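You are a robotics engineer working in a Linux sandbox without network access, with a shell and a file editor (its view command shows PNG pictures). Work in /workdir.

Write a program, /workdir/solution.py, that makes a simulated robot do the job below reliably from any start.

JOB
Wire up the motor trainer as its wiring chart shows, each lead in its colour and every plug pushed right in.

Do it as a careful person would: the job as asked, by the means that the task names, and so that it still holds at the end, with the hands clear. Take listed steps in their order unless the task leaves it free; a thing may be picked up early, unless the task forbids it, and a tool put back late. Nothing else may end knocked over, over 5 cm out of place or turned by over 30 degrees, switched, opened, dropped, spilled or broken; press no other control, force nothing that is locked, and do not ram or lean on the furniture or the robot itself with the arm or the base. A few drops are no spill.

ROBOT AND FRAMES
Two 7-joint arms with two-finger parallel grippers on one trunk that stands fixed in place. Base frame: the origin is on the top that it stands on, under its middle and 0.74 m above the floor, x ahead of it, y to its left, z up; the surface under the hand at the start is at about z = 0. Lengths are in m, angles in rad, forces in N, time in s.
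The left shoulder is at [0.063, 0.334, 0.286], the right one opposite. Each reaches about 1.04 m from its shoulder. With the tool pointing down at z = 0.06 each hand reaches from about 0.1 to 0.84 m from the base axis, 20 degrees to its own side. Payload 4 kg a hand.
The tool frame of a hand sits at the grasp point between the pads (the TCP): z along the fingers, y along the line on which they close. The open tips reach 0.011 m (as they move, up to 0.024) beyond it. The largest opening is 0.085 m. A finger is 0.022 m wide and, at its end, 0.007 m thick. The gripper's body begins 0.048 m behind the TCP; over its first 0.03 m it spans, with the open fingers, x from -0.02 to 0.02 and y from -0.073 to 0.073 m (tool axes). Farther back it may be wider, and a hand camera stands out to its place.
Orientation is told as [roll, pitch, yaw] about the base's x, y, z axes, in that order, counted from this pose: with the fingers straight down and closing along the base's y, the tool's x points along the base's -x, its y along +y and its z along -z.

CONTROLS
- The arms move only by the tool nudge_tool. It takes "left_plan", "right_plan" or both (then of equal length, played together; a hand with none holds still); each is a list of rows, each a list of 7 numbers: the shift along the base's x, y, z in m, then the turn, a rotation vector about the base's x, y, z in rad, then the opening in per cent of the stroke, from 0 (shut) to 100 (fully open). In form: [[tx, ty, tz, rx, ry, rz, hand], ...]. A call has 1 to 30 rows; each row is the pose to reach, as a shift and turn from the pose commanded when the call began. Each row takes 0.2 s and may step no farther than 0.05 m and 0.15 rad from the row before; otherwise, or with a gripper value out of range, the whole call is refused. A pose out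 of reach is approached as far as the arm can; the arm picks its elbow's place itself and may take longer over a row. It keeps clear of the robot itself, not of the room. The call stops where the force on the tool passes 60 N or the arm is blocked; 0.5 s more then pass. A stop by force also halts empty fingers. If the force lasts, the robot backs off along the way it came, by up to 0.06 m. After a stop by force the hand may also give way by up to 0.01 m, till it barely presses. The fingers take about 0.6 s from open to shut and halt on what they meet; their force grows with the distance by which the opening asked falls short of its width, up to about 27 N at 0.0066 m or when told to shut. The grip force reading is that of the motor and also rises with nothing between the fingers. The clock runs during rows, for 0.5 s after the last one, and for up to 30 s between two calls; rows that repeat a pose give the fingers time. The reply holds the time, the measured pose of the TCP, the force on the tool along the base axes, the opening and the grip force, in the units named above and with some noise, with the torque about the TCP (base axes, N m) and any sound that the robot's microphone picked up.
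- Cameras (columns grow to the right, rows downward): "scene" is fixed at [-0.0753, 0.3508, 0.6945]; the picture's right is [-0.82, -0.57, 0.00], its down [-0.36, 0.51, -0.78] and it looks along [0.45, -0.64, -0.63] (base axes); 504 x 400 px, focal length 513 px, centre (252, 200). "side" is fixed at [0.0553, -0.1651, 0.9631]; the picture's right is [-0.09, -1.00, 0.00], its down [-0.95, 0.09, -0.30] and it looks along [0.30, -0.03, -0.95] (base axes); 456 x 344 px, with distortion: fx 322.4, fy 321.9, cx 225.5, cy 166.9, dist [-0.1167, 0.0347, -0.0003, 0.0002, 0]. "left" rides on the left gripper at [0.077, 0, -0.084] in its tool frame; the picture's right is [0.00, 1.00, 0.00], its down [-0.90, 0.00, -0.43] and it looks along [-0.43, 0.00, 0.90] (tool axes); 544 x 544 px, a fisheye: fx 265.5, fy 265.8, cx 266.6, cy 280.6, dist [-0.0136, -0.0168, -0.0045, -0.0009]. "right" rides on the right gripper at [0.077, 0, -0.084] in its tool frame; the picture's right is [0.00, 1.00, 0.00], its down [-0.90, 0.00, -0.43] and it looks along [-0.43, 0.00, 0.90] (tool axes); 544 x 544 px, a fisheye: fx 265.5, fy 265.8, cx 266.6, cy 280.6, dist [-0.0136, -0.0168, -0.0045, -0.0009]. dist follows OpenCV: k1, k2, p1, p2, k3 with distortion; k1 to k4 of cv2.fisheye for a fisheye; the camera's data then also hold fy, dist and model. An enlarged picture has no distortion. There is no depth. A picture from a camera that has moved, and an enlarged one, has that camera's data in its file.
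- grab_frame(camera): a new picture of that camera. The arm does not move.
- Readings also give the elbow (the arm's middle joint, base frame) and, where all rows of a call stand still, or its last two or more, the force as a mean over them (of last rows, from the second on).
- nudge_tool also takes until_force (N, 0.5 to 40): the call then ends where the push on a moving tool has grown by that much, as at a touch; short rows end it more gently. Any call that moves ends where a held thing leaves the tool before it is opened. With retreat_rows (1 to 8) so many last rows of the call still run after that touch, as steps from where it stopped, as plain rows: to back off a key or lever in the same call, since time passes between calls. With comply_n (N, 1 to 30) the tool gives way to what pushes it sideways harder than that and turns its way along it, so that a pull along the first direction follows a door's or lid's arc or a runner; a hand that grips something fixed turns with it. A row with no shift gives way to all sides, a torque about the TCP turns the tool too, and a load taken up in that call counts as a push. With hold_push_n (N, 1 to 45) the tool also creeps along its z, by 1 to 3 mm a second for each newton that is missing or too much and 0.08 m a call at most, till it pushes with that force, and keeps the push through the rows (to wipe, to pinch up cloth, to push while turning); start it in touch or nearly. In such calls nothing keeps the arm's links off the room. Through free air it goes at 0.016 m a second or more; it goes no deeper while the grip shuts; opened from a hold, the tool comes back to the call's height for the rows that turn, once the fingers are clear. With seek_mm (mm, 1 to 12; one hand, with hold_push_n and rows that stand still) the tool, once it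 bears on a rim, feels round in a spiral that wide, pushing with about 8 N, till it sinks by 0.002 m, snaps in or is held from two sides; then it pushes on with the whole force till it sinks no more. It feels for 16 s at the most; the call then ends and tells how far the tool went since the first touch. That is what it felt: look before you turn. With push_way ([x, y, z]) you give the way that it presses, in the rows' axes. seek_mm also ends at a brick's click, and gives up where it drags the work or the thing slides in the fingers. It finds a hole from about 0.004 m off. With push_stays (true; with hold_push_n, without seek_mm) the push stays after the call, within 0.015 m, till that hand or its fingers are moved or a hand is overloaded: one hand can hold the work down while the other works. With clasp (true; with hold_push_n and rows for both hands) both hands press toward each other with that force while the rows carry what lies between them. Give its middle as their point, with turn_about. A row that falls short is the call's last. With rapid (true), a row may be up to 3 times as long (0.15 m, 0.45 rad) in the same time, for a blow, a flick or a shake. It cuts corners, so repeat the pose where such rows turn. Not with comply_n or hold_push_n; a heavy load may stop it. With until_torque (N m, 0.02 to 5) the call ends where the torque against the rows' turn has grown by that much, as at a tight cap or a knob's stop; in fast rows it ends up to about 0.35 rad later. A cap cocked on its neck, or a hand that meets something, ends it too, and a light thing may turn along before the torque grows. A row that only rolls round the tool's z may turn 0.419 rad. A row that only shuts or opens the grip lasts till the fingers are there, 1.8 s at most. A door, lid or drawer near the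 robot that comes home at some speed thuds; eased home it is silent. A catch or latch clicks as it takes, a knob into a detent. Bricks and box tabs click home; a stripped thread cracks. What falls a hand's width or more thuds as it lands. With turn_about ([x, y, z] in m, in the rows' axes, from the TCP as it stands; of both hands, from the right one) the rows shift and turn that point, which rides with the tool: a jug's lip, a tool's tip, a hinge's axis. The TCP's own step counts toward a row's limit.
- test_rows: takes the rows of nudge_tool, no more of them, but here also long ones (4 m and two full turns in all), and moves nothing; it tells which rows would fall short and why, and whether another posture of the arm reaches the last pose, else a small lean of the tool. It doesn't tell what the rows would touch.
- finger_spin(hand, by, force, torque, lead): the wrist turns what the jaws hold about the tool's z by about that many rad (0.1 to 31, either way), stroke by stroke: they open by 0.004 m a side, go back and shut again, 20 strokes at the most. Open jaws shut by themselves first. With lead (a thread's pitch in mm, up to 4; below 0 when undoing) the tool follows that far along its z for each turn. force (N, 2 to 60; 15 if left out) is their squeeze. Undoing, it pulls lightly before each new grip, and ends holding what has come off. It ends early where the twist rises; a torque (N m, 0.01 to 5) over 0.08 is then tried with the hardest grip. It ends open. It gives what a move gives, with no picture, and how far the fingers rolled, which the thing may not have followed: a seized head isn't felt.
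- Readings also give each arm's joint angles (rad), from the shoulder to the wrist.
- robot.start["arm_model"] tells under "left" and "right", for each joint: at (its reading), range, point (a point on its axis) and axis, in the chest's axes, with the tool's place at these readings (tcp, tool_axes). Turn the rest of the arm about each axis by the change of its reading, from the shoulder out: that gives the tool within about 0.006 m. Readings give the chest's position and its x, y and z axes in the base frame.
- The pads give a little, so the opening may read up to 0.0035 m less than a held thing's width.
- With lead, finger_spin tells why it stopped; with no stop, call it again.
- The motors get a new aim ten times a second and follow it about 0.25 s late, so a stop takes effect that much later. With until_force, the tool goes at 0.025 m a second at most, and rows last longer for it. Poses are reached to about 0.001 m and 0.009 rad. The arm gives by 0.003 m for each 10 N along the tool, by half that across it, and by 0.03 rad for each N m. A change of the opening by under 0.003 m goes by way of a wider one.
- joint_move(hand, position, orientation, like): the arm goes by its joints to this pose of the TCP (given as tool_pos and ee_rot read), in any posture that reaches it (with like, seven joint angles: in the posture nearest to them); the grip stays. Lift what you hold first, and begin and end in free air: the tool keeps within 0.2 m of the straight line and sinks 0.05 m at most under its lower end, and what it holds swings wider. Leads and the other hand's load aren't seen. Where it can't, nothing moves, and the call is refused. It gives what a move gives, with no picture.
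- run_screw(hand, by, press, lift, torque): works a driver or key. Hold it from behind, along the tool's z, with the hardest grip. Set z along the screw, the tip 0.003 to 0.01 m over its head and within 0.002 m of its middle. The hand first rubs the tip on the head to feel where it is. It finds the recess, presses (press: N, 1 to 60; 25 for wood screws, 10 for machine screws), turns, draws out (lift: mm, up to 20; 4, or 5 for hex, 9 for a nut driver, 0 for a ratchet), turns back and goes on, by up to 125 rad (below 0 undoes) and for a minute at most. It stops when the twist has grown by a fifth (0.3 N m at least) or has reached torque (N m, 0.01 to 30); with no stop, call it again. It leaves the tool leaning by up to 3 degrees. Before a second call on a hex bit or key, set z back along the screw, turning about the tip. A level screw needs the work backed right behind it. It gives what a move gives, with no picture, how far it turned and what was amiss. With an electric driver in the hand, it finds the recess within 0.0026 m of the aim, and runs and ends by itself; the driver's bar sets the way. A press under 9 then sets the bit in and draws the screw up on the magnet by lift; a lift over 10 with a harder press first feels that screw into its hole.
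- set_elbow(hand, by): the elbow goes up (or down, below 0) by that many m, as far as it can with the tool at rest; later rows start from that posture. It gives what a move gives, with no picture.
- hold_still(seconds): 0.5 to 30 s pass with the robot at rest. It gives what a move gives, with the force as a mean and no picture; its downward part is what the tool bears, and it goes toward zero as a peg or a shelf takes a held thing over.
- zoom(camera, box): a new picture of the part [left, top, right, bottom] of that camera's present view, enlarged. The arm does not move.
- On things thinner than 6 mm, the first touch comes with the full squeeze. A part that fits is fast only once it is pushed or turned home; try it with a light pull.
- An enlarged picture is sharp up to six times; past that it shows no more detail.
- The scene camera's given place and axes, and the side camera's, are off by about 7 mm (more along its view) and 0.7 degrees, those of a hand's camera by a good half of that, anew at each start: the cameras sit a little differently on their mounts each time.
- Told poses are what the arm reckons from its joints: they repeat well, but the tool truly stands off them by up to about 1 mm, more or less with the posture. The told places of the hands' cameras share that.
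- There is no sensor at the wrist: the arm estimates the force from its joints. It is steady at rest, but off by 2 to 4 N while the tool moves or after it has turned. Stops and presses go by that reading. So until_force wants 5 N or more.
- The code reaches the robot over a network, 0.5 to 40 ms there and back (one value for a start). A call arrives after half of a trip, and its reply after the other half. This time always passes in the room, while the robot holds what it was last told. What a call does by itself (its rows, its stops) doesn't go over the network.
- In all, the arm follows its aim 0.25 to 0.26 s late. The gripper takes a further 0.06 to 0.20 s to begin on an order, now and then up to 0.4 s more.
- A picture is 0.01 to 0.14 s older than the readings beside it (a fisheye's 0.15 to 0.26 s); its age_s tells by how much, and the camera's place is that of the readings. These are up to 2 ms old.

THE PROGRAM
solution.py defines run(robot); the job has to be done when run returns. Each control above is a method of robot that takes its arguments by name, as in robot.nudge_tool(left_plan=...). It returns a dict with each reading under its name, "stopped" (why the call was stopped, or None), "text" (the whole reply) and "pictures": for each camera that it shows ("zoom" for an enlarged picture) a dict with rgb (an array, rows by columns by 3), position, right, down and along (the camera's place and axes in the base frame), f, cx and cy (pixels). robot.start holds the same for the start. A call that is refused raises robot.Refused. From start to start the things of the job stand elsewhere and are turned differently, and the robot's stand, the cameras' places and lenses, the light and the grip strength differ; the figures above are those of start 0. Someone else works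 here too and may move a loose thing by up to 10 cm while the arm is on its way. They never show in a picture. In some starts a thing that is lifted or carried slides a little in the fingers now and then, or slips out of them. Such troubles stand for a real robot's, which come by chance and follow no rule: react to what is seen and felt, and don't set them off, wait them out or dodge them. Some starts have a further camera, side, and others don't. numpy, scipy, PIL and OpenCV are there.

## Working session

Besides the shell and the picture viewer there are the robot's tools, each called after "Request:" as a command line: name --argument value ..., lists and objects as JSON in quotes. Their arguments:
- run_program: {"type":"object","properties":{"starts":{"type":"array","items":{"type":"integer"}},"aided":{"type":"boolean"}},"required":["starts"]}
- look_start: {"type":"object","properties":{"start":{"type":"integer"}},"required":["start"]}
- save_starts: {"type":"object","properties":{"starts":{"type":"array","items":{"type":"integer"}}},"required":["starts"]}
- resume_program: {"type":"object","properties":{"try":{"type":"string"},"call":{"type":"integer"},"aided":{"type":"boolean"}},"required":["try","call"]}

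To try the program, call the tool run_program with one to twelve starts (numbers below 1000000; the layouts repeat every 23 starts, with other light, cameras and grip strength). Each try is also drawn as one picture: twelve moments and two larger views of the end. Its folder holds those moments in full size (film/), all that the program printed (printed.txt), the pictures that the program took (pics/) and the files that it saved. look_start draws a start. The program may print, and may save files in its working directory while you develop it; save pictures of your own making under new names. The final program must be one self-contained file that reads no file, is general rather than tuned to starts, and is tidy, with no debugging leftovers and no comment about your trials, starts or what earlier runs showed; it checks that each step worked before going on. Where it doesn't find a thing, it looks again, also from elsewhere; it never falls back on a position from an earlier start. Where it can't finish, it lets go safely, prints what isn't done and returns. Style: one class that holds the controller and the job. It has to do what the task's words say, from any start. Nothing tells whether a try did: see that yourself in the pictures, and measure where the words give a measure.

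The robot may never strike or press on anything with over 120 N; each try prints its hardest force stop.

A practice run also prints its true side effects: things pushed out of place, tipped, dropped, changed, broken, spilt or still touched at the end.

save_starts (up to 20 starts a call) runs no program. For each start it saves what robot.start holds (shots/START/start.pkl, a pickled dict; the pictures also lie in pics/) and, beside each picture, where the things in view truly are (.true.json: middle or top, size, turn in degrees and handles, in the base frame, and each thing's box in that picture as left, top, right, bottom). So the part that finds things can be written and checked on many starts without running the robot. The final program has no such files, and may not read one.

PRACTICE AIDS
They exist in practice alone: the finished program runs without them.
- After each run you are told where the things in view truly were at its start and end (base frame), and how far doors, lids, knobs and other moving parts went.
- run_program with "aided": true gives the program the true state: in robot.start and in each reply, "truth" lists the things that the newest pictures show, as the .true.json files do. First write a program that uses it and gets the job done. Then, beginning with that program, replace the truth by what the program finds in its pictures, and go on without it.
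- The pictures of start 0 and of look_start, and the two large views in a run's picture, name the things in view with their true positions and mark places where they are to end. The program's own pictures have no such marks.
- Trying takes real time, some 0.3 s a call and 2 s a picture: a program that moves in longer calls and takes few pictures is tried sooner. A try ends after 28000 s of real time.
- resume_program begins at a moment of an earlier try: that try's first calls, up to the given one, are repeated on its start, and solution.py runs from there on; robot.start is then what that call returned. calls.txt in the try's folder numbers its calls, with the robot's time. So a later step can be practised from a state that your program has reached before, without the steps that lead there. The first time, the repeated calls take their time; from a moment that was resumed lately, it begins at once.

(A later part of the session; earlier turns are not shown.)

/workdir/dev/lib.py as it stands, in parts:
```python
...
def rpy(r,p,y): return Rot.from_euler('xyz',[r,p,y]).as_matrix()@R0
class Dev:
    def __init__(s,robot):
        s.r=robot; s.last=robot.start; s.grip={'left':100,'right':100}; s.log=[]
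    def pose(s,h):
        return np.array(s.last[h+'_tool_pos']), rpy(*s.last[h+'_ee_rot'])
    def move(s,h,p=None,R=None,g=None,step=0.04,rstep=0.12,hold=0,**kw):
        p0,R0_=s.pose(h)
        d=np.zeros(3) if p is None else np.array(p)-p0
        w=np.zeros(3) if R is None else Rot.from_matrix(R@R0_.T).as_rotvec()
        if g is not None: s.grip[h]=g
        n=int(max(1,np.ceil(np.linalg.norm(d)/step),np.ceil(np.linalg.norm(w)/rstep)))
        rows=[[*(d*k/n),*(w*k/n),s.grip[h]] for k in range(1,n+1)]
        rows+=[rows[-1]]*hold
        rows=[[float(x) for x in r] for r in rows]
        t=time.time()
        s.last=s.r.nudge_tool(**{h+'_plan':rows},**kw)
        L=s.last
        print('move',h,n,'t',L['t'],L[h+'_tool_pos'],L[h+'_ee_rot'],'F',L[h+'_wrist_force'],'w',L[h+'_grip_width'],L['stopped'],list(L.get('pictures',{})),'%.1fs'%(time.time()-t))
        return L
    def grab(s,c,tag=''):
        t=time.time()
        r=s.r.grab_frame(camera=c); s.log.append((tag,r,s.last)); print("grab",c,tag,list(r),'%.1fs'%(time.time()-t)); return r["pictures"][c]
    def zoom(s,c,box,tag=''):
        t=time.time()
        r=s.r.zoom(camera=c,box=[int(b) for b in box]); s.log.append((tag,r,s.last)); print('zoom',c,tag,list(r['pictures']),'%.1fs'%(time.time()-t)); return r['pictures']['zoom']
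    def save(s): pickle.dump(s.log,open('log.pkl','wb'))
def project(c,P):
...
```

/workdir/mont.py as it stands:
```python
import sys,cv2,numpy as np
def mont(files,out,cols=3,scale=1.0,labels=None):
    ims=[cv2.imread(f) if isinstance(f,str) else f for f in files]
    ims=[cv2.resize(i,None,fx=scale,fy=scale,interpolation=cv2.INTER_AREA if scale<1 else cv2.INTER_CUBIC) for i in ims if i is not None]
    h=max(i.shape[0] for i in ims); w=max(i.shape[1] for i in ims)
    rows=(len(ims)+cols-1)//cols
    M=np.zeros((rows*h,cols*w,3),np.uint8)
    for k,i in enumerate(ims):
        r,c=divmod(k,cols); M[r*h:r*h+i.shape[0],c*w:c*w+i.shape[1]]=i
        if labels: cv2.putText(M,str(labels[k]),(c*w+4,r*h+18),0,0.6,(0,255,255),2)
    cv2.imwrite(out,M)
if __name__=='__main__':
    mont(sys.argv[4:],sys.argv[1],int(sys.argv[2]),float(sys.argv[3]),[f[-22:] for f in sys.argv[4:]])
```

```bash
cd /workdir; grep -v -E "^(right_|chest|grab|zoom|left_|left j|t:)" runs/007_start0/printed.txt | cut -c1-200; python3 mont.py v/a.png 4 0.9 $(ls runs/007_start0/pics/*zoom.png)
```

```text
move left 5 t 1.6 [0.3691, 0.0001, 0.1997] [-0.002, -0.002, 0.175] F [-0.4, -0.9, -1.4] w 0.0253 None [] 1.0s
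move left 4 t 3.3 [0.3617, -0.0048, 0.0499] [0.002, 0.002, 0.175] F [0.5, 0.6, -0.4] w 0.0253 None [] 1.0s
move left 1 t 4.3 [0.3612, -0.0046, 0.0303] [0.002, 0.002, 0.175] F [-0.3, 0.4, -0.9] w 0.0253 None [] 0.6s
move left 1 t 5.4 [0.3618, -0.0052, 0.0242] [0.002, 0.0, 0.175] F [-0.3, 0.3, 1.6] w 0.0253 stopped in row 1 (left hand): the force on the tool changed by as much as was asked; the commanded pose now 
stopped in row 1 (left hand): the force on the tool changed by as much as was asked; the commanded pose now lies on the row's line, as far along as the tool got
move left 1 t 6.3 [0.3604, -0.0047, 0.0261] [0.002, 0.0, 0.175] F [-0.3, 0.5, -0.1] w 0.0253 None [] 0.6s
move left 1 t 7.9 [0.3604, -0.0047, 0.0257] [-0.004, -0.002, 0.174] F [1.1, -0.6, -0.4] w 0.012 None [] 1.0s
move left 2 t 8.9 [0.3615, -0.0052, 0.0567] [-0.004, -0.002, 0.174] F [1.3, 0.1, -0.2] w 0.012 None [] 1.2s
move left 3 t 10.4 [0.4025, -0.0243, 0.0554] [0.0, 0.0, 0.009] F [-0.2, 0.7, -0.1] w 0.012 None [] 1.8s
    {'name': 'black lead', 'centre': [0.296, -0.017, 0.013], 'corners': [[0.244, -0.019, 0.002], [0.261, -0.056, 0.011], [0.382, -0.025, 0.036], [0.335, 0.044, 0.007]], 'top_z': 0.036}
    {'name': 'black plug', 'centre': [0.36, 0.054, 0.007], 'size': [0.012, 0.012, 0.054], 'yaw': -67.0, 'tilt': 90, 'foot_top_z': [0.0, 0.015]}
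    {'name': 'black plug', 'centre': [0.409, -0.025, 0.036], 'size': [0.012, 0.012, 0.054], 'yaw': -89.0, 'tilt': 90, 'foot_top_z': [0.03, 0.042]}
move left 1 t 11.6 [0.4098, -0.0246, 0.0555] [0.0, 0.0, 0.009] F [0.7, 1.0, 1.0] w 0.012 None [] 1.1s
move left 1 t 12.7 [0.4106, -0.0255, 0.0568] [0.0, 0.0, 0.009] F [0.8, 1.1, 0.0] w 0.012 None [] 1.1s
move left 1 t 13.6 [0.4112, -0.0247, 0.0555] [0.0, 0.0, 0.0] F [0.0, 0.2, -0.1] w 0.012 None [] 1.1s
move left 1 t 14.5 [0.4131, -0.0246, 0.0555] [0.0, 0.0, 0.009] F [0.7, -0.1, -0.6] w 0.012 None [] 1.2s
move left 1 t 15.4 [0.4132, -0.0246, 0.0556] [0.0, 0.0, 0.009] F [0.7, -0.3, -0.5] w 0.012 None [] 0.8s
move left 1 t 16.3 [0.4146, -0.0247, 0.0554] [0.0, 0.003, 0.009] F [-0.7, 0.0, -3.6] w 0.012 None [] 1.4s
move left 1 t 17.2 [0.4157, -0.025, 0.0555] [0.0, 0.005, 0.009] F [-2.2, 0.1, -3.2] w 0.012 None [] 1.1s
move left 1 t 18.2 [0.4162, -0.025, 0.0554] [0.005, 0.0, 0.005] F [-2.9, 0.2, -3.1] w 0.012 None [] 1.3s
move left 1 t 19.1 [0.4168, -0.0249, 0.0557] [-0.003, 0.004, 0.01] F [-4.0, -0.4, -4.0] w 0.012 None [] 1.2s
move left 1 t 20.0 [0.4189, -0.0248, 0.0553] [0.005, -0.002, 0.005] F [-3.7, -1.6, -5.4] w 0.012 None [] 1.3s
move left 1 t 20.9 [0.4191, -0.0248, 0.0556] [-0.003, 0.005, 0.009] F [-4.5, -2.0, -4.3] w 0.012 None [] 0.9s
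move left 1 t 21.9 [0.42, -0.0246, 0.0554] [0.0, -0.002, 0.004] F [-5.7, -2.4, -4.7] w 0.012 None [] 0.9s
move left 1 t 22.8 [0.4202, -0.0247, 0.0556] [-0.002, 0.002, 0.007] F [-6.1, -2.9, -5.9] w 0.012 None [] 1.0s
move left 1 t 23.7 [0.4214, -0.0246, 0.0557] [0.0, 0.003, 0.007] F [-8.6, -2.6, -5.0] w 0.012 None [] 1.0s
move left 1 t 24.6 [0.4251, -0.0247, 0.0558] [0.0, 0.002, 0.007] F [-7.0, -2.8, -6.2] w 0.012 None [] 1.0s
move left 1 t 25.5 [0.4251, -0.0249, 0.0557] [0.004, 0.0, 0.01] F [-5.7, -2.9, -8.7] w 0.012 None [] 0.9s
move left 1 t 26.5 [0.4252, -0.0248, 0.0558] [-0.005, 0.002, 0.012] F [-5.8, -2.9, -9.3] w 0.012 None [] 0.9s
move left 1 t 27.4 [0.4258, -0.0247, 0.0556] [0.0, 0.0, 0.005] F [-7.5, -3.0, -8.3] w 0.012 None [] 1.2s
move left 1 t 28.3 [0.4258, -0.0246, 0.0556] [0.0, 0.002, 0.003] F [-9.8, -3.3, -7.4] w 0.012 None [] 0.9s
move left 1 t 29.2 [0.4259, -0.0248, 0.0556] [0.0, 0.004, 0.009] F [-14.1, -1.8, -6.3] w 0.012 None [] 1.1s
move left 1 t 30.1 [0.4259, -0.0248, 0.0557] [0.007, 0.003, 0.007] F [-18.5, -1.7, -6.0] w 0.012 None [] 1.2s
    {'name': 'black lead', 'centre': [0.316, -0.025, 0.014], 'corners': [[0.264, -0.04, 0.002], [0.293, -0.069, 0.012], [0.405, -0.025, 0.036], [0.341, 0.044, 0.007]], 'top_z': 0.037}
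    {'name': 'black plug', 'centre': [0.364, 0.058, 0.007], 'size': [0.012, 0.012, 0.054], 'yaw': -58.0, 'tilt': 90, 'foot_top_z': [0.0, 0.015]}
    {'name': 'black plug', 'centre': [0.432, -0.025, 0.036], 'size': [0.012, 0.012, 0.054], 'yaw': -90.0, 'tilt': 90, 'foot_top_z': [0.03, 0.043]}
move left 1 t 32.8 [0.4258, -0.0248, 0.0556] [0.007, 0.004, 0.005] F [0.3, -0.6, 0.7] w 0.0192 None [] 1.9s
move left 2 t 34.1 [0.4398, -0.0237, 0.1414] [0.0, -0.024, 0.023] F [-0.4, 0.2, 0.0] w 0.0188 None [] 0.7s
    {'name': 'black lead', 'centre': [0.316, -0.025, 0.014], 'corners': [[0.264, -0.04, 0.002], [0.293, -0.069, 0.012], [0.405, -0.025, 0.036], [0.341, 0.044, 0.007]], 'top_z': 0.037}
    {'name': 'black plug', 'centre': [0.364, 0.058, 0.007], 'size': [0.012, 0.012, 0.054], 'yaw': -58.0, 'tilt': 90, 'foot_top_z': [0.0, 0.015]}
    {'name': 'black plug', 'centre': [0.432, -0.025, 0.036], 'size': [0.012, 0.012, 0.054], 'yaw': -90.0, 'tilt': 90, 'foot_top_z': [0.03, 0.042]}
```

View /workdir/v/a.png

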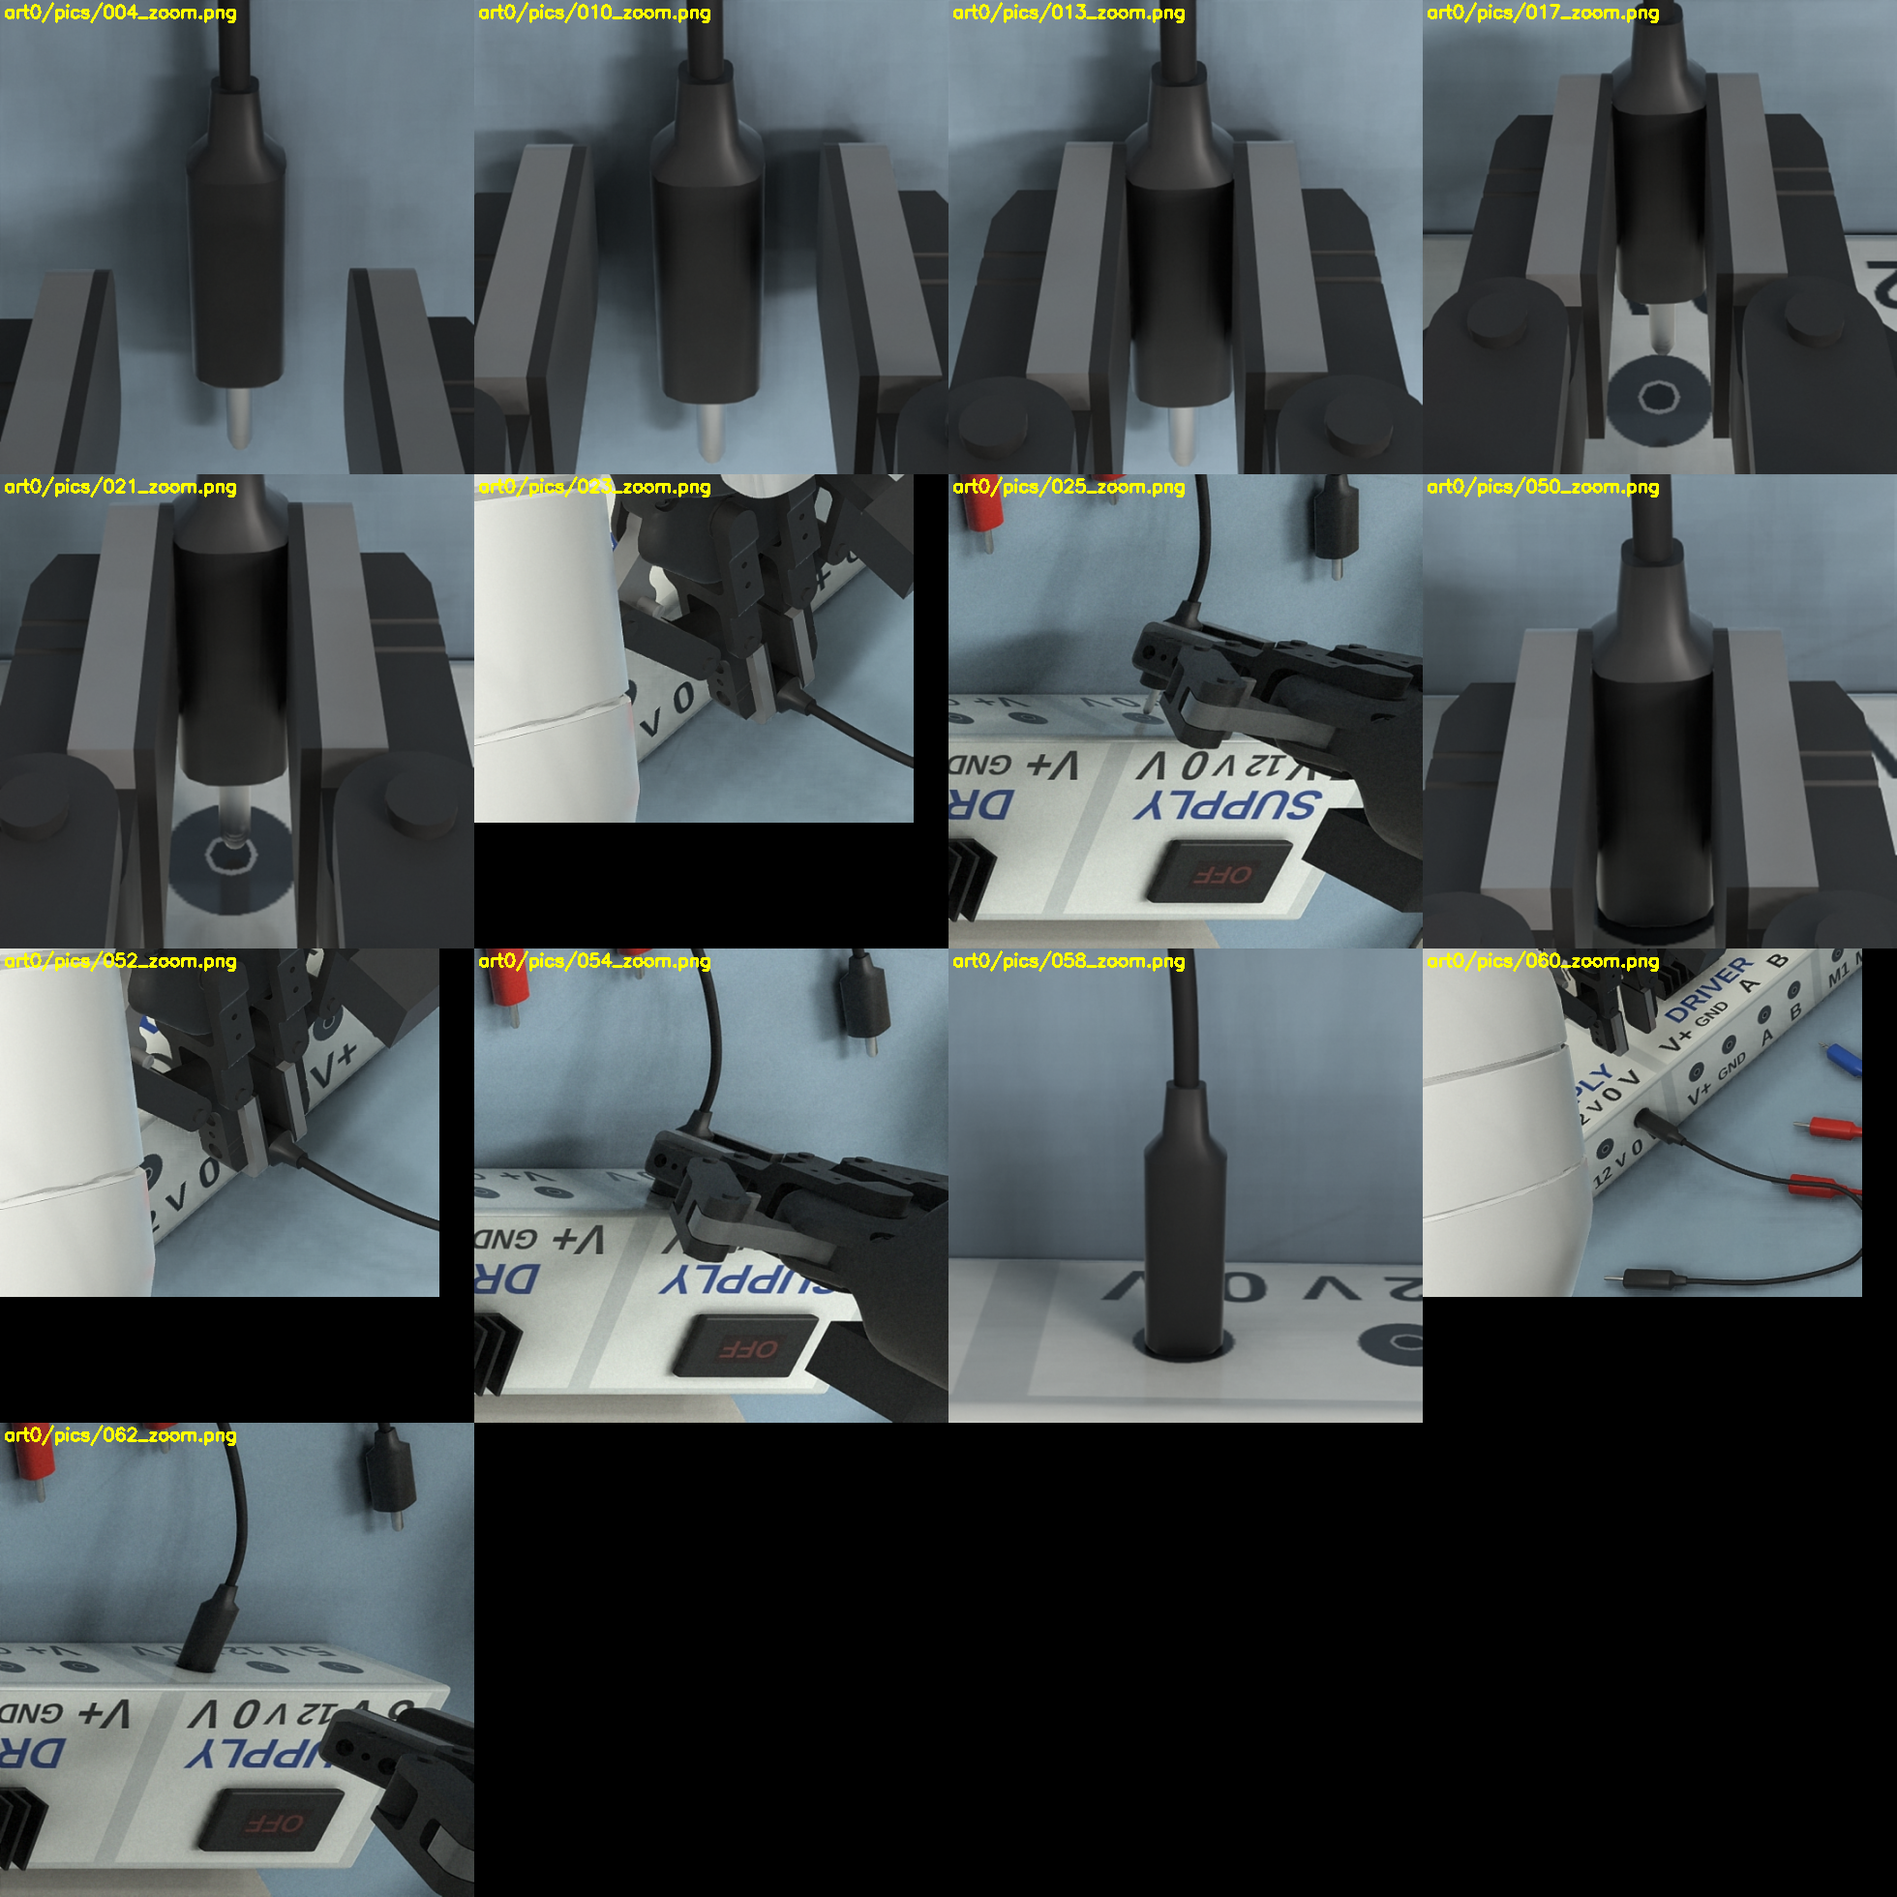

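```bash
cd /workdir; python3 - <<'E'
s=open('dev/lib.py').read()
s=s.replace("s.log=[]\n","s.log=[]; s.cmd={h:s.pose(h) for h in ('left','right')}\n")
s=s.replace("p0,R0_=s.pose(h)\n","p0,R0_=s.cmd[h]\n")
s=s.replace("        L=s.last\n","""        L=s.last
        if L['stopped'] and np.linalg.norm(d)>0: s.cmd[h]=(p0+d*np.clip((s.pose(h)[0]-p0)@d/(d@d),-1,1),s.cmd[h][1] if R is None else R)
        elif 'hold_push_n' in kw or 'reach' in L['text']: s.cmd[h]=s.pose(h)
        else: s.cmd[h]=(p0+d,R0_ if R is None else R)
        ex=[l for l in L['text'].split('\\n') if not l.startswith(('t:','left_','right_','chest','left joints','right joints'))]
        if ex: print('   >>',ex)
""").replace("L['stopped'],list(L.get('pictures',{})),","")
open('dev/lib.py','w').write(s)
E
cat dev/lib.py > solution.py; cat >> solution.py <<'E'
def plugs(r):
    for t in r.get('truth',[]):
        if 'black plug' in t['name'] and t['centre'][2]>0.02: print('   ',{k:v for k,v in t.items() if k not in('box','size','name')})
def zat(d,c,P,h,tag=''):
    k=d.grab(c); u,v=project(k,P)[0]; return d.zoom(c,[u-h,v-h,u+h,v+h],tag)
def run(robot):
    d=Dev(robot)
    a=np.radians(10); P=np.array([0.366,-0.004,0]); ax=np.array([np.cos(a),np.sin(a),0]); G=P-ax*0.005
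    R=rpy(0,0,a)
    d.move('left',[0.37,0.0,0.2],R,g=30)
    d.move('left',G+[0,0,0.05],R,hold=2)
    d.move('left',G+[0,0,0.0275],R,hold=1)
    L=d.move('left',g=0,hold=2)
    p,Rg=d.pose('left')
    tip=Rg.T@(P+ax*0.027+[0,0,0.006]-p); print('tip',tip)
    S=np.array([0.4447,-0.0245,0.0362]); yaw=0.008; n=np.array([np.cos(yaw),np.sin(yaw),0])
    d.move('left',G+[0,0,0.058],step=0.02)
    for dy,dz,pit,seek in [(0,0,0,0),(0,0.0015,0,0),(0,-0.0015,0,0),(0.0015,0,0,0),(0,0.0025,0,0),(0,-0.0025,0,0),(0.0025,0,0,0),(0,0.003,0,1),(0.002,-0.002,0,1),(0,0,0.07,0),(0,0,-0.07,0),(0,0,-0.15,0)]:
        print('== test',dy,dz,pit,seek)
        R=rpy(0,pit,yaw); T=S+[0,dy,dz]-R@tip
        d.move('left',T-n*0.004,R,step=0.02,hold=2)
        if seek:
            d.move('left',T-n*0.001,R)
            L=d.move('left',hold_push_n=18,seek_mm=4,push_way=[float(x) for x in n],hold=2)
        else:
            L=d.move('left',T+n*0.022,R,step=0.003,until_force=16)
        p,Rg=d.pose('left'); print('   depth',np.round((p+Rg@tip-S)*1000,1))
        zat(d,'left',S-n*0.02,50); plugs(d.log[-2][1])
        p,_=d.cmd['left']
        d.move('left',p-n*0.004,step=0.002,hold=2)
        d.move('left',p-n*0.022,step=0.004,hold=1)
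        d.grab('left'); plugs(d.log[-1][1]); print('   expect', np.round(d.pose('left')[0]+d.pose('left')[1]@(tip+[0.027,0,0]),4))
    d.save()
E
```

```text
(no output)
```

Request:
run_program --starts '[0]' --aided true

```text
start 0: the program ran to its end; ended at 92 s after 91 calls; force stops 0; side effects: patch black is still touched; picture: runs/008_start0/film.png
truly, at the start (base frame, m): black lead middle [0.266, 0.006, 0.003]; black plug middle [0.357, 0.05, 0.006], turned -80.0 degrees; black plug middle [0.366, -0.004, 0.006], turned -80.0 degrees; red lead middle [0.251, -0.13, 0.004]; red plug middle [0.327, -0.063, 0.006], turned -64.0 degrees; red plug middle [0.35, -0.113, 0.006], turned -65.0 degrees; blue lead middle [0.286, -0.188, 0.004]; blue plug middle [0.386, -0.175, 0.006], turned -97.0 degrees; blue plug middle [0.378, -0.229, 0.006], turned -100.0 degrees; yellow lead middle [0.292, -0.409, 0.003]; yellow plug middle [0.367, -0.341, 0.006], turned -63.0 degrees; yellow plug middle [0.391, -0.389, 0.006], turned -63.0 degrees; blue upper arm middle [0.348, 0.267, 0.131], turned to 43.0 degrees (shut 30.0, open 120.0); training arm turntable middle [0.375, 0.234, 0.079], turned to 40.0 degrees (shut -60.0, open 60.0); green forearm middle [0.317, 0.304, 0.163], turned to -96.0 degrees (shut -105.0, open 20.0); wiring chart middle [0.647, -0.145, 0.133], turned -90.0 degrees
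truly, at the end (base frame, m): black lead middle [0.298, -0.014, 0.008]; black plug middle [0.369, 0.062, 0.007], turned -59.0 degrees; black plug middle [0.404, -0.024, 0.033], turned -90.0 degrees; red lead middle [0.251, -0.13, 0.004]; red plug middle [0.327, -0.063, 0.006], turned -64.0 degrees; red plug middle [0.35, -0.113, 0.006], turned -65.0 degrees; blue lead middle [0.286, -0.188, 0.004]; blue plug middle [0.386, -0.175, 0.006], turned -97.0 degrees; blue plug middle [0.378, -0.229, 0.006], turned -100.0 degrees; yellow lead middle [0.292, -0.409, 0.003]; yellow plug middle [0.367, -0.341, 0.006], turned -63.0 degrees; yellow plug middle [0.391, -0.389, 0.006], turned -63.0 degrees; training arm turntable middle [0.375, 0.234, 0.079], turned to 40.0 degrees (shut -60.0, open 60.0); wiring chart middle [0.647, -0.145, 0.133], turned -90.0 degrees; blue upper arm middle [0.348, 0.267, 0.131], turned to 43.0 degrees (shut 30.0, open 120.0); green forearm middle [0.317, 0.304, 0.163], turned to -96.0 degrees (shut -105.0, open 20.0)
truly, parts that move: blue upper arm turns from 30 (shut) to 120 (open) degrees: 43 at the start, 43 to 43 on the way, 43 at the end; training arm turntable turns from -60 (shut) to 60 (open) degrees: 40 at the start, 40 to 40 on the way, 40 at the end; green forearm turns from -105 (shut) to 20 (open) degrees: -96 at the start, -96 to -96 on the way, -96 at the end
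e': [0.432, -0.025, 0.037], 'yaw': -90.0, 'tilt': 87, 'foot_top_z': [0.03, 0.045]}
move left 3 t 76.2 [0.4282, -0.0247, 0.0588] [0.002, 0.077, 0.006] F [-6.4, 1.4, 0.3] w 0.012 2.0s
   >> ['heard: pop']
move left 5 t 78.0 [0.4139, -0.0244, 0.0597] [0.0, 0.068, 0.009] F [-0.1, 0.7, 0.5] w 0.012 2.7s
grab left  ['stopped', 'text', 'taken', 'truth', 'pictures'] 0.9s
    {'centre': [0.418, -0.025, 0.038], 'yaw': -90.0, 'tilt': 88, 'foot_top_z': [0.031, 0.045]}
   expect [ 0.418  -0.0248  0.0378]
== test 0 0 -0.07 0
move left 2 t 79.3 [0.4068, -0.0247, 0.0556] [-0.001, -0.068, 0.009] F [-0.3, 0.6, -0.6] w 0.012 1.9s
   >> ["stopped in row 9 (left hand): the force on the tool changed by as much as was asked; the commanded pose now lies on the row's line, as far along as the tool got"]
move left 9 t 81.8 [0.4214, -0.0247, 0.055] [0.0, -0.06, 0.003] F [-1.1, 0.3, -0.2] w 0.012 4.1s
   depth [10.5 -0.5 -0.8]
grab left  ['stopped', 'text', 'taken', 'truth', 'pictures'] 1.1s
zoom left  ['zoom'] 0.8s
    {'centre': [0.428, -0.025, 0.034], 'yaw': -90.0, 'tilt': 95, 'foot_top_z': [0.026, 0.042]}
move left 3 t 83.4 [0.4211, -0.0245, 0.0547] [-0.005, -0.073, 0.002] F [6.9, -1.5, -3.8] w 0.012 1.9s
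move left 5 t 85.1 [0.3993, -0.0244, 0.0558] [-0.002, -0.072, 0.004] F [0.2, 0.1, 0.6] w 0.012 2.8s
grab left  ['stopped', 'text', 'taken', 'truth', 'pictures'] 0.9s
    {'centre': [0.406, -0.025, 0.035], 'yaw': -90.0, 'tilt': 95, 'foot_top_z': [0.026, 0.043]}
   expect [ 0.4064 -0.0248  0.0347]
== test 0 0 -0.15 0
move left 1 t 86.3 [0.405, -0.0237, 0.0527] [0.003, -0.15, 0.007] F [-0.1, 0.4, 0.5] w 0.012 1.7s
   >> ["stopped in row 9 (left hand): the force on the tool changed by as much as was asked; the commanded pose now lies on the row's line, as far along as the tool got"]
move left 9 t 88.6 [0.4176, -0.0248, 0.0525] [0.005, -0.143, 0.002] F [-1.0, 0.5, -0.5] w 0.012 3.7s
   depth [ 8.2 -0.5 -0.4]
grab left  ['stopped', 'text', 'taken', 'truth', 'pictures'] 1.1s
zoom left  ['zoom'] 0.8s
    {'centre': [0.426, -0.025, 0.032], 'yaw': -90.0, 'tilt': 99, 'foot_top_z': [0.022, 0.042]}
move left 3 t 90.1 [0.4159, -0.0248, 0.0521] [-0.002, -0.155, 0.007] F [4.8, -2.7, -4.0] w 0.012 2.5s
move left 5 t 91.9 [0.3953, -0.0243, 0.0528] [0.002, -0.154, 0.008] F [0.9, -0.2, 0.1] w 0.012 3.2s
grab left  ['stopped', 'text', 'taken', 'truth', 'pictures'] 1.0s
    {'centre': [0.404, -0.024, 0.033], 'yaw': -90.0, 'tilt': 100, 'foot_top_z': [0.022, 0.043]}
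   expect [ 0.4041 -0.0246  0.0323]
```

```bash
cd /workdir; grep -v -E "^(grab|zoom)" runs/008_start0/printed.txt | cut -c1-260
```

```text
move left 5 t 1.6 [0.3695, 0.0001, 0.2002] [0.002, 0.0, 0.177] F [-0.3, -0.9, -1.7] w 0.0253 1.5s
move left 4 t 3.3 [0.3607, -0.0045, 0.0501] [0.0, 0.0, 0.175] F [0.7, 0.8, -0.1] w 0.0253 1.5s
move left 1 t 4.2 [0.3602, -0.0042, 0.0272] [0.002, 0.001, 0.177] F [-0.1, 0.2, -0.9] w 0.0253 0.9s
move left 1 t 5.5 [0.3605, -0.0047, 0.0276] [0.002, 0.001, 0.177] F [0.3, 1.3, -1.1] w 0.012 1.7s
tip [-0.03255883 -0.00038911  0.02156672]
move left 2 t 6.5 [0.3611, -0.0052, 0.0587] [0.0, 0.0, 0.177] F [0.0, -0.5, -0.7] w 0.012 2.2s
== test 0 0 0 0
move left 3 t 8.0 [0.4083, -0.0242, 0.0579] [0.0, 0.0, 0.011] F [0.5, -0.1, -1.0] w 0.012 3.0s
   >> ['heard: snap']
move left 9 t 10.3 [0.427, -0.0247, 0.0578] [0.003, 0.012, 0.007] F [-11.8, 1.5, 4.0] w 0.012 4.5s
   depth [14.6 -0.3 -0.4]
    {'centre': [0.432, -0.025, 0.036], 'yaw': -90.0, 'tilt': 89, 'foot_top_z': [0.03, 0.043]}
move left 3 t 11.9 [0.4269, -0.0247, 0.0577] [0.0, 0.005, 0.007] F [-5.7, 0.6, 2.2] w 0.012 2.0s
   >> ['heard: pop']
move left 5 t 13.6 [0.4119, -0.0241, 0.0578] [0.0, 0.0, 0.011] F [-0.3, 0.1, -0.3] w 0.012 2.9s
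    {'centre': [0.417, -0.025, 0.036], 'yaw': -90.0, 'tilt': 90, 'foot_top_z': [0.03, 0.042]}
   expect [ 0.4175 -0.0244  0.0362]
== test 0 0.0015 0 0
move left 1 t 14.8 [0.4085, -0.0241, 0.0592] [0.0, 0.0, 0.012] F [0.0, -0.1, -0.6] w 0.012 1.6s
   >> ['heard: snap']
move left 9 t 17.1 [0.4269, -0.0247, 0.058] [0.003, 0.012, 0.007] F [-11.9, 1.5, 2.1] w 0.012 3.6s
   depth [14.5 -0.3 -0.2]
    {'centre': [0.432, -0.025, 0.036], 'yaw': -90.0, 'tilt': 89, 'foot_top_z': [0.03, 0.043]}
move left 3 t 18.6 [0.4268, -0.0247, 0.0579] [0.0, 0.007, 0.007] F [-5.6, -0.7, -1.2] w 0.012 1.7s
   >> ['heard: pop']
move left 5 t 20.4 [0.4122, -0.0243, 0.0599] [0.0, 0.0, 0.01] F [-0.4, 0.4, 1.5] w 0.012 3.0s
    {'centre': [0.418, -0.025, 0.038], 'yaw': -90.0, 'tilt': 90, 'foot_top_z': [0.032, 0.044]}
   expect [ 0.4178 -0.0246  0.0383]
== test 0 -0.0015 0 0
move left 1 t 21.5 [0.4082, -0.0242, 0.0562] [0.0, 0.0, 0.01] F [-0.7, 0.1, 1.2] w 0.012 1.7s
   >> ['heard: snap']
move left 9 t 23.8 [0.427, -0.0249, 0.0575] [0.004, 0.012, 0.005] F [-12.4, 0.8, 5.6] w 0.012 4.0s
   depth [14.6 -0.5 -0.7]
    {'centre': [0.432, -0.025, 0.036], 'yaw': -90.0, 'tilt': 90, 'foot_top_z': [0.03, 0.042]}
move left 3 t 25.4 [0.4268, -0.0248, 0.0573] [0.0, 0.006, 0.007] F [-6.2, -0.9, 2.9] w 0.012 1.9s
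   >> ['heard: pop']
move left 5 t 27.1 [0.4127, -0.0238, 0.0565] [0.0, 0.0, 0.012] F [-0.5, 0.3, -0.4] w 0.012 3.1s
    {'centre': [0.418, -0.024, 0.035], 'yaw': -89.0, 'tilt': 91, 'foot_top_z': [0.029, 0.042]}
   expect [ 0.4183 -0.0241  0.0349]
== test 0.0015 0 0 0
move left 1 t 28.2 [0.4085, -0.0223, 0.0581] [0.0, 0.0, 0.011] F [-0.2, 0.1, -1.2] w 0.012 1.9s
   >> ['heard: snap']
move left 9 t 30.6 [0.4269, -0.0247, 0.0573] [-0.002, 0.013, 0.004] F [-9.6, -1.1, 2.9] w 0.012 4.4s
   depth [14.5 -0.5 -0.9]
    {'centre': [0.432, -0.025, 0.036], 'yaw': -90.0, 'tilt': 90, 'foot_top_z': [0.03, 0.042]}
move left 3 t 32.1 [0.4268, -0.0247, 0.0572] [-0.003, 0.007, 0.005] F [-5.0, -2.4, 1.5] w 0.012 1.9s
   >> ['heard: pop']
move left 5 t 33.9 [0.4129, -0.0227, 0.0582] [0.0, 0.0, 0.012] F [-0.6, 0.4, -0.3] w 0.012 3.0s
    {'centre': [0.418, -0.023, 0.037], 'yaw': -90.0, 'tilt': 91, 'foot_top_z': [0.03, 0.043]}
   expect [ 0.4185 -0.023   0.0366]
== test 0 0.0025 0 0
move left 1 t 35.0 [0.4079, -0.0239, 0.0602] [0.0, 0.0, 0.011] F [0.4, 0.5, 0.6] w 0.012 1.8s
   >> ['heard: snap']
move left 9 t 37.3 [0.427, -0.0247, 0.0578] [0.002, 0.018, 0.005] F [-10.1, -1.1, -3.2] w 0.012 4.5s
   depth [14.5 -0.4 -0.5]
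    {'centre': [0.432, -0.025, 0.036], 'yaw': -90.0, 'tilt': 90, 'foot_top_z': [0.03, 0.042]}
move left 3 t 38.9 [0.4268, -0.0247, 0.0577] [0.0, 0.01, 0.007] F [-4.7, -1.6, -4.9] w 0.012 2.1s
   >> ['heard: pop']
move left 5 t 40.6 [0.4124, -0.023, 0.0603] [0.0, 0.0, 0.012] F [-0.6, -0.3, 0.0] w 0.012 3.2s
    {'centre': [0.418, -0.023, 0.039], 'yaw': -90.0, 'tilt': 91, 'foot_top_z': [0.032, 0.045]}
   expect [ 0.418  -0.0233  0.0387]
== test 0 -0.0025 0 0
move left 1 t 41.8 [0.4082, -0.0237, 0.055] [0.0, 0.0, 0.011] F [-0.3, -0.7, -0.3] w 0.012 1.7s
   >> ["stopped in row 7 (left hand): the force on the tool changed by as much as was asked; the commanded pose now lies on the row's line, as far along as the tool got"]
move left 9 t 43.7 [0.4137, -0.0242, 0.056] [0.004, 0.005, 0.004] F [-1.1, 0.5, 0.3] w 0.012 3.2s
   depth [ 1.5  0.1 -1.9]
    {'centre': [0.419, -0.025, 0.034], 'yaw': -90.0, 'tilt': 91, 'foot_top_z': [0.028, 0.041]}
move left 3 t 45.3 [0.4095, -0.0241, 0.0554] [-0.005, 0.0, 0.003] F [0.8, 0.5, -0.2] w 0.012 2.3s
move left 5 t 47.0 [0.3916, -0.024, 0.0556] [-0.005, 0.0, 0.003] F [-0.1, -0.2, -1.5] w 0.012 2.7s
    {'centre': [0.397, -0.024, 0.034], 'yaw': -90.0, 'tilt': 91, 'foot_top_z': [0.028, 0.041]}
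   expect [ 0.3972 -0.0245  0.034 ]
== test 0.0025 0 0 0
move left 1 t 48.1 [0.4086, -0.021, 0.0578] [-0.003, 0.0, 0.003] F [-0.5, -0.1, -0.4] w 0.012 1.9s
   >> ["stopped in row 7 (left hand): the force on the tool changed by as much as was asked; the commanded pose now lies on the row's line, as far along as the tool got"]
move left 9 t 50.0 [0.413, -0.0221, 0.0573] [0.006, 0.008, 0.005] F [-0.7, 0.4, 0.5] w 0.012 3.4s
   depth [ 0.7  2.3 -0.7]
    {'centre': [0.418, -0.022, 0.036], 'yaw': -90.0, 'tilt': 90, 'foot_top_z': [0.029, 0.042]}
move left 3 t 51.6 [0.4098, -0.0216, 0.0577] [-0.002, 0.002, 0.005] F [1.1, 0.8, 0.5] w 0.012 2.2s
move left 5 t 53.3 [0.3912, -0.0221, 0.0579] [-0.002, 0.002, 0.005] F [1.4, 0.3, 0.3] w 0.012 2.7s
    {'centre': [0.397, -0.023, 0.037], 'yaw': -90.0, 'tilt': 91, 'foot_top_z': [0.03, 0.043]}
   expect [ 0.3967 -0.0225  0.0363]
== test 0 0.003 0 1
move left 1 t 54.5 [0.4091, -0.0241, 0.0607] [-0.002, 0.002, 0.005] F [0.3, 1.0, -0.5] w 0.012 1.3s
move left 1 t 55.2 [0.4121, -0.0242, 0.0613] [-0.002, 0.002, 0.005] F [0.3, 0.7, 0.0] w 0.012 1.0s
   >> ['the left tool went since the first touch: [0.0144, -0.0004, -0.0018]', 'heard: snap', 'stopped in row 3 (left hand): it sank and bears again, or is held from two sides; the commanded pose is now the measured one']
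move left 1 t 59.5 [0.4279, -0.025, 0.0585] [0.021, 0.06, 0.005] F [-1.4, 1.0, -0.3] w 0.012 7.3s
   depth [14.4 -0.3 -1.2]
    {'centre': [0.432, -0.025, 0.037], 'yaw': -90.0, 'tilt': 88, 'foot_top_z': [0.03, 0.044]}
move left 3 t 61.1 [0.4278, -0.025, 0.0583] [0.019, 0.054, 0.007] F [5.4, -0.2, -1.9] w 0.012 1.6s
   >> ['heard: pop']
move left 5 t 62.8 [0.4063, -0.0251, 0.0586] [0.021, 0.061, 0.007] F [0.9, 0.4, 0.0] w 0.012 2.2s
    {'centre': [0.41, -0.025, 0.037], 'yaw': -90.0, 'tilt': 88, 'foot_top_z': [0.03, 0.044]}
   expect [ 0.4105 -0.025   0.0367]
== test 0.002 -0.002 0 1
move left 1 t 64.0 [0.4083, -0.0223, 0.0564] [-0.002, -0.004, 0.007] F [0.7, 0.4, 0.2] w 0.012 1.4s
move left 1 t 64.7 [0.4111, -0.0225, 0.0562] [-0.002, -0.004, 0.007] F [-0.2, 1.4, 0.2] w 0.012 0.8s
   >> ['the left tool went since the first touch: [0.0112, -0.0001, 0.0009]', 'heard: snap', 'stopped in row 3 (left hand): it sank and bears again, or is held from two sides; the commanded pose is now the measured one']
move left 1 t 67.9 [0.4278, -0.0244, 0.0578] [-0.007, 0.039, 0.002] F [-0.9, 1.0, 1.5] w 0.012 4.9s
   depth [14.8 -0.4 -1.2]
    {'centre': [0.432, -0.025, 0.036], 'yaw': -90.0, 'tilt': 89, 'foot_top_z': [0.03, 0.043]}
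move left 3 t 69.5 [0.4276, -0.0244, 0.0576] [-0.01, 0.033, 0.004] F [4.9, -0.7, -1.4] w 0.012 1.6s
   >> ['heard: pop']
move left 5 t 71.2 [0.4052, -0.0245, 0.0576] [-0.007, 0.039, 0.002] F [0.5, 0.4, -0.3] w 0.012 2.8s
    {'centre': [0.41, -0.025, 0.036], 'yaw': -90.0, 'tilt': 89, 'foot_top_z': [0.03, 0.042]}
   expect [ 0.4099 -0.025   0.0358]
== test 0 0 0.07 0
move left 1 t 72.3 [0.4093, -0.0242, 0.0596] [0.002, 0.07, 0.009] F [0.1, -0.7, -0.1] w 0.012 1.8s
   >> ['heard: snap']
move left 9 t 74.7 [0.4281, -0.0247, 0.0589] [0.003, 0.084, 0.003] F [-11.3, 1.5, 0.7] w 0.012 3.9s
   depth [14.  -0.4 -1.5]
    {'centre': [0.432, -0.025, 0.037], 'yaw': -90.0, 'tilt': 87, 'foot_top_z': [0.03, 0.045]}
move left 3 t 76.2 [0.4282, -0.0247, 0.0588] [0.002, 0.077, 0.006] F [-6.4, 1.4, 0.3] w 0.012 2.0s
   >> ['heard: pop']
move left 5 t 78.0 [0.4139, -0.0244, 0.0597] [0.0, 0.068, 0.009] F [-0.1, 0.7, 0.5] w 0.012 2.7s
    {'centre': [0.418, -0.025, 0.038], 'yaw': -90.0, 'tilt': 88, 'foot_top_z': [0.031, 0.045]}
   expect [ 0.418  -0.0248  0.0378]
== test 0 0 -0.07 0
move left 2 t 79.3 [0.4068, -0.0247, 0.0556] [-0.001, -0.068, 0.009] F [-0.3, 0.6, -0.6] w 0.012 1.9s
   >> ["stopped in row 9 (left hand): the force on the tool changed by as much as was asked; the commanded pose now lies on the row's line, as far along as the tool got"]
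move left 9 t 81.8 [0.4214, -0.0247, 0.055] [0.0, -0.06, 0.003] F [-1.1, 0.3, -0.2] w 0.012 4.1s
   depth [10.5 -0.5 -0.8]
    {'centre': [0.428, -0.025, 0.034], 'yaw': -90.0, 'tilt': 95, 'foot_top_z': [0.026, 0.042]}
move left 3 t 83.4 [0.4211, -0.0245, 0.0547] [-0.005, -0.073, 0.002] F [6.9, -1.5, -3.8] w 0.012 1.9s
move left 5 t 85.1 [0.3993, -0.0244, 0.0558] [-0.002, -0.072, 0.004] F [0.2, 0.1, 0.6] w 0.012 2.8s
    {'centre': [0.406, -0.025, 0.035], 'yaw': -90.0, 'tilt': 95, 'foot_top_z': [0.026, 0.043]}
   expect [ 0.4064 -0.0248  0.0347]
== test 0 0 -0.15 0
move left 1 t 86.3 [0.405, -0.0237, 0.0527] [0.003, -0.15, 0.007] F [-0.1, 0.4, 0.5] w 0.012 1.7s
   >> ["stopped in row 9 (left hand): the force on the tool changed by as much as was asked; the commanded pose now lies on the row's line, as far along as the tool got"]
move left 9 t 88.6 [0.4176, -0.0248, 0.0525] [0.005, -0.143, 0.002] F [-1.0, 0.5, -0.5] w 0.012 3.7s
   depth [ 8.2 -0.5 -0.4]
    {'centre': [0.426, -0.025, 0.032], 'yaw': -90.0, 'tilt': 99, 'foot_top_z': [0.022, 0.042]}
move left 3 t 90.1 [0.4159, -0.0248, 0.0521] [-0.002, -0.155, 0.007] F [4.8, -2.7, -4.0] w 0.012 2.5s
move left 5 t 91.9 [0.3953, -0.0243, 0.0528] [0.002, -0.154, 0.008] F [0.9, -0.2, 0.1] w 0.012 3.2s
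    {'centre': [0.404, -0.024, 0.033], 'yaw': -90.0, 'tilt': 100, 'foot_top_z': [0.022, 0.043]}
   expect [ 0.4041 -0.0246  0.0323]
```

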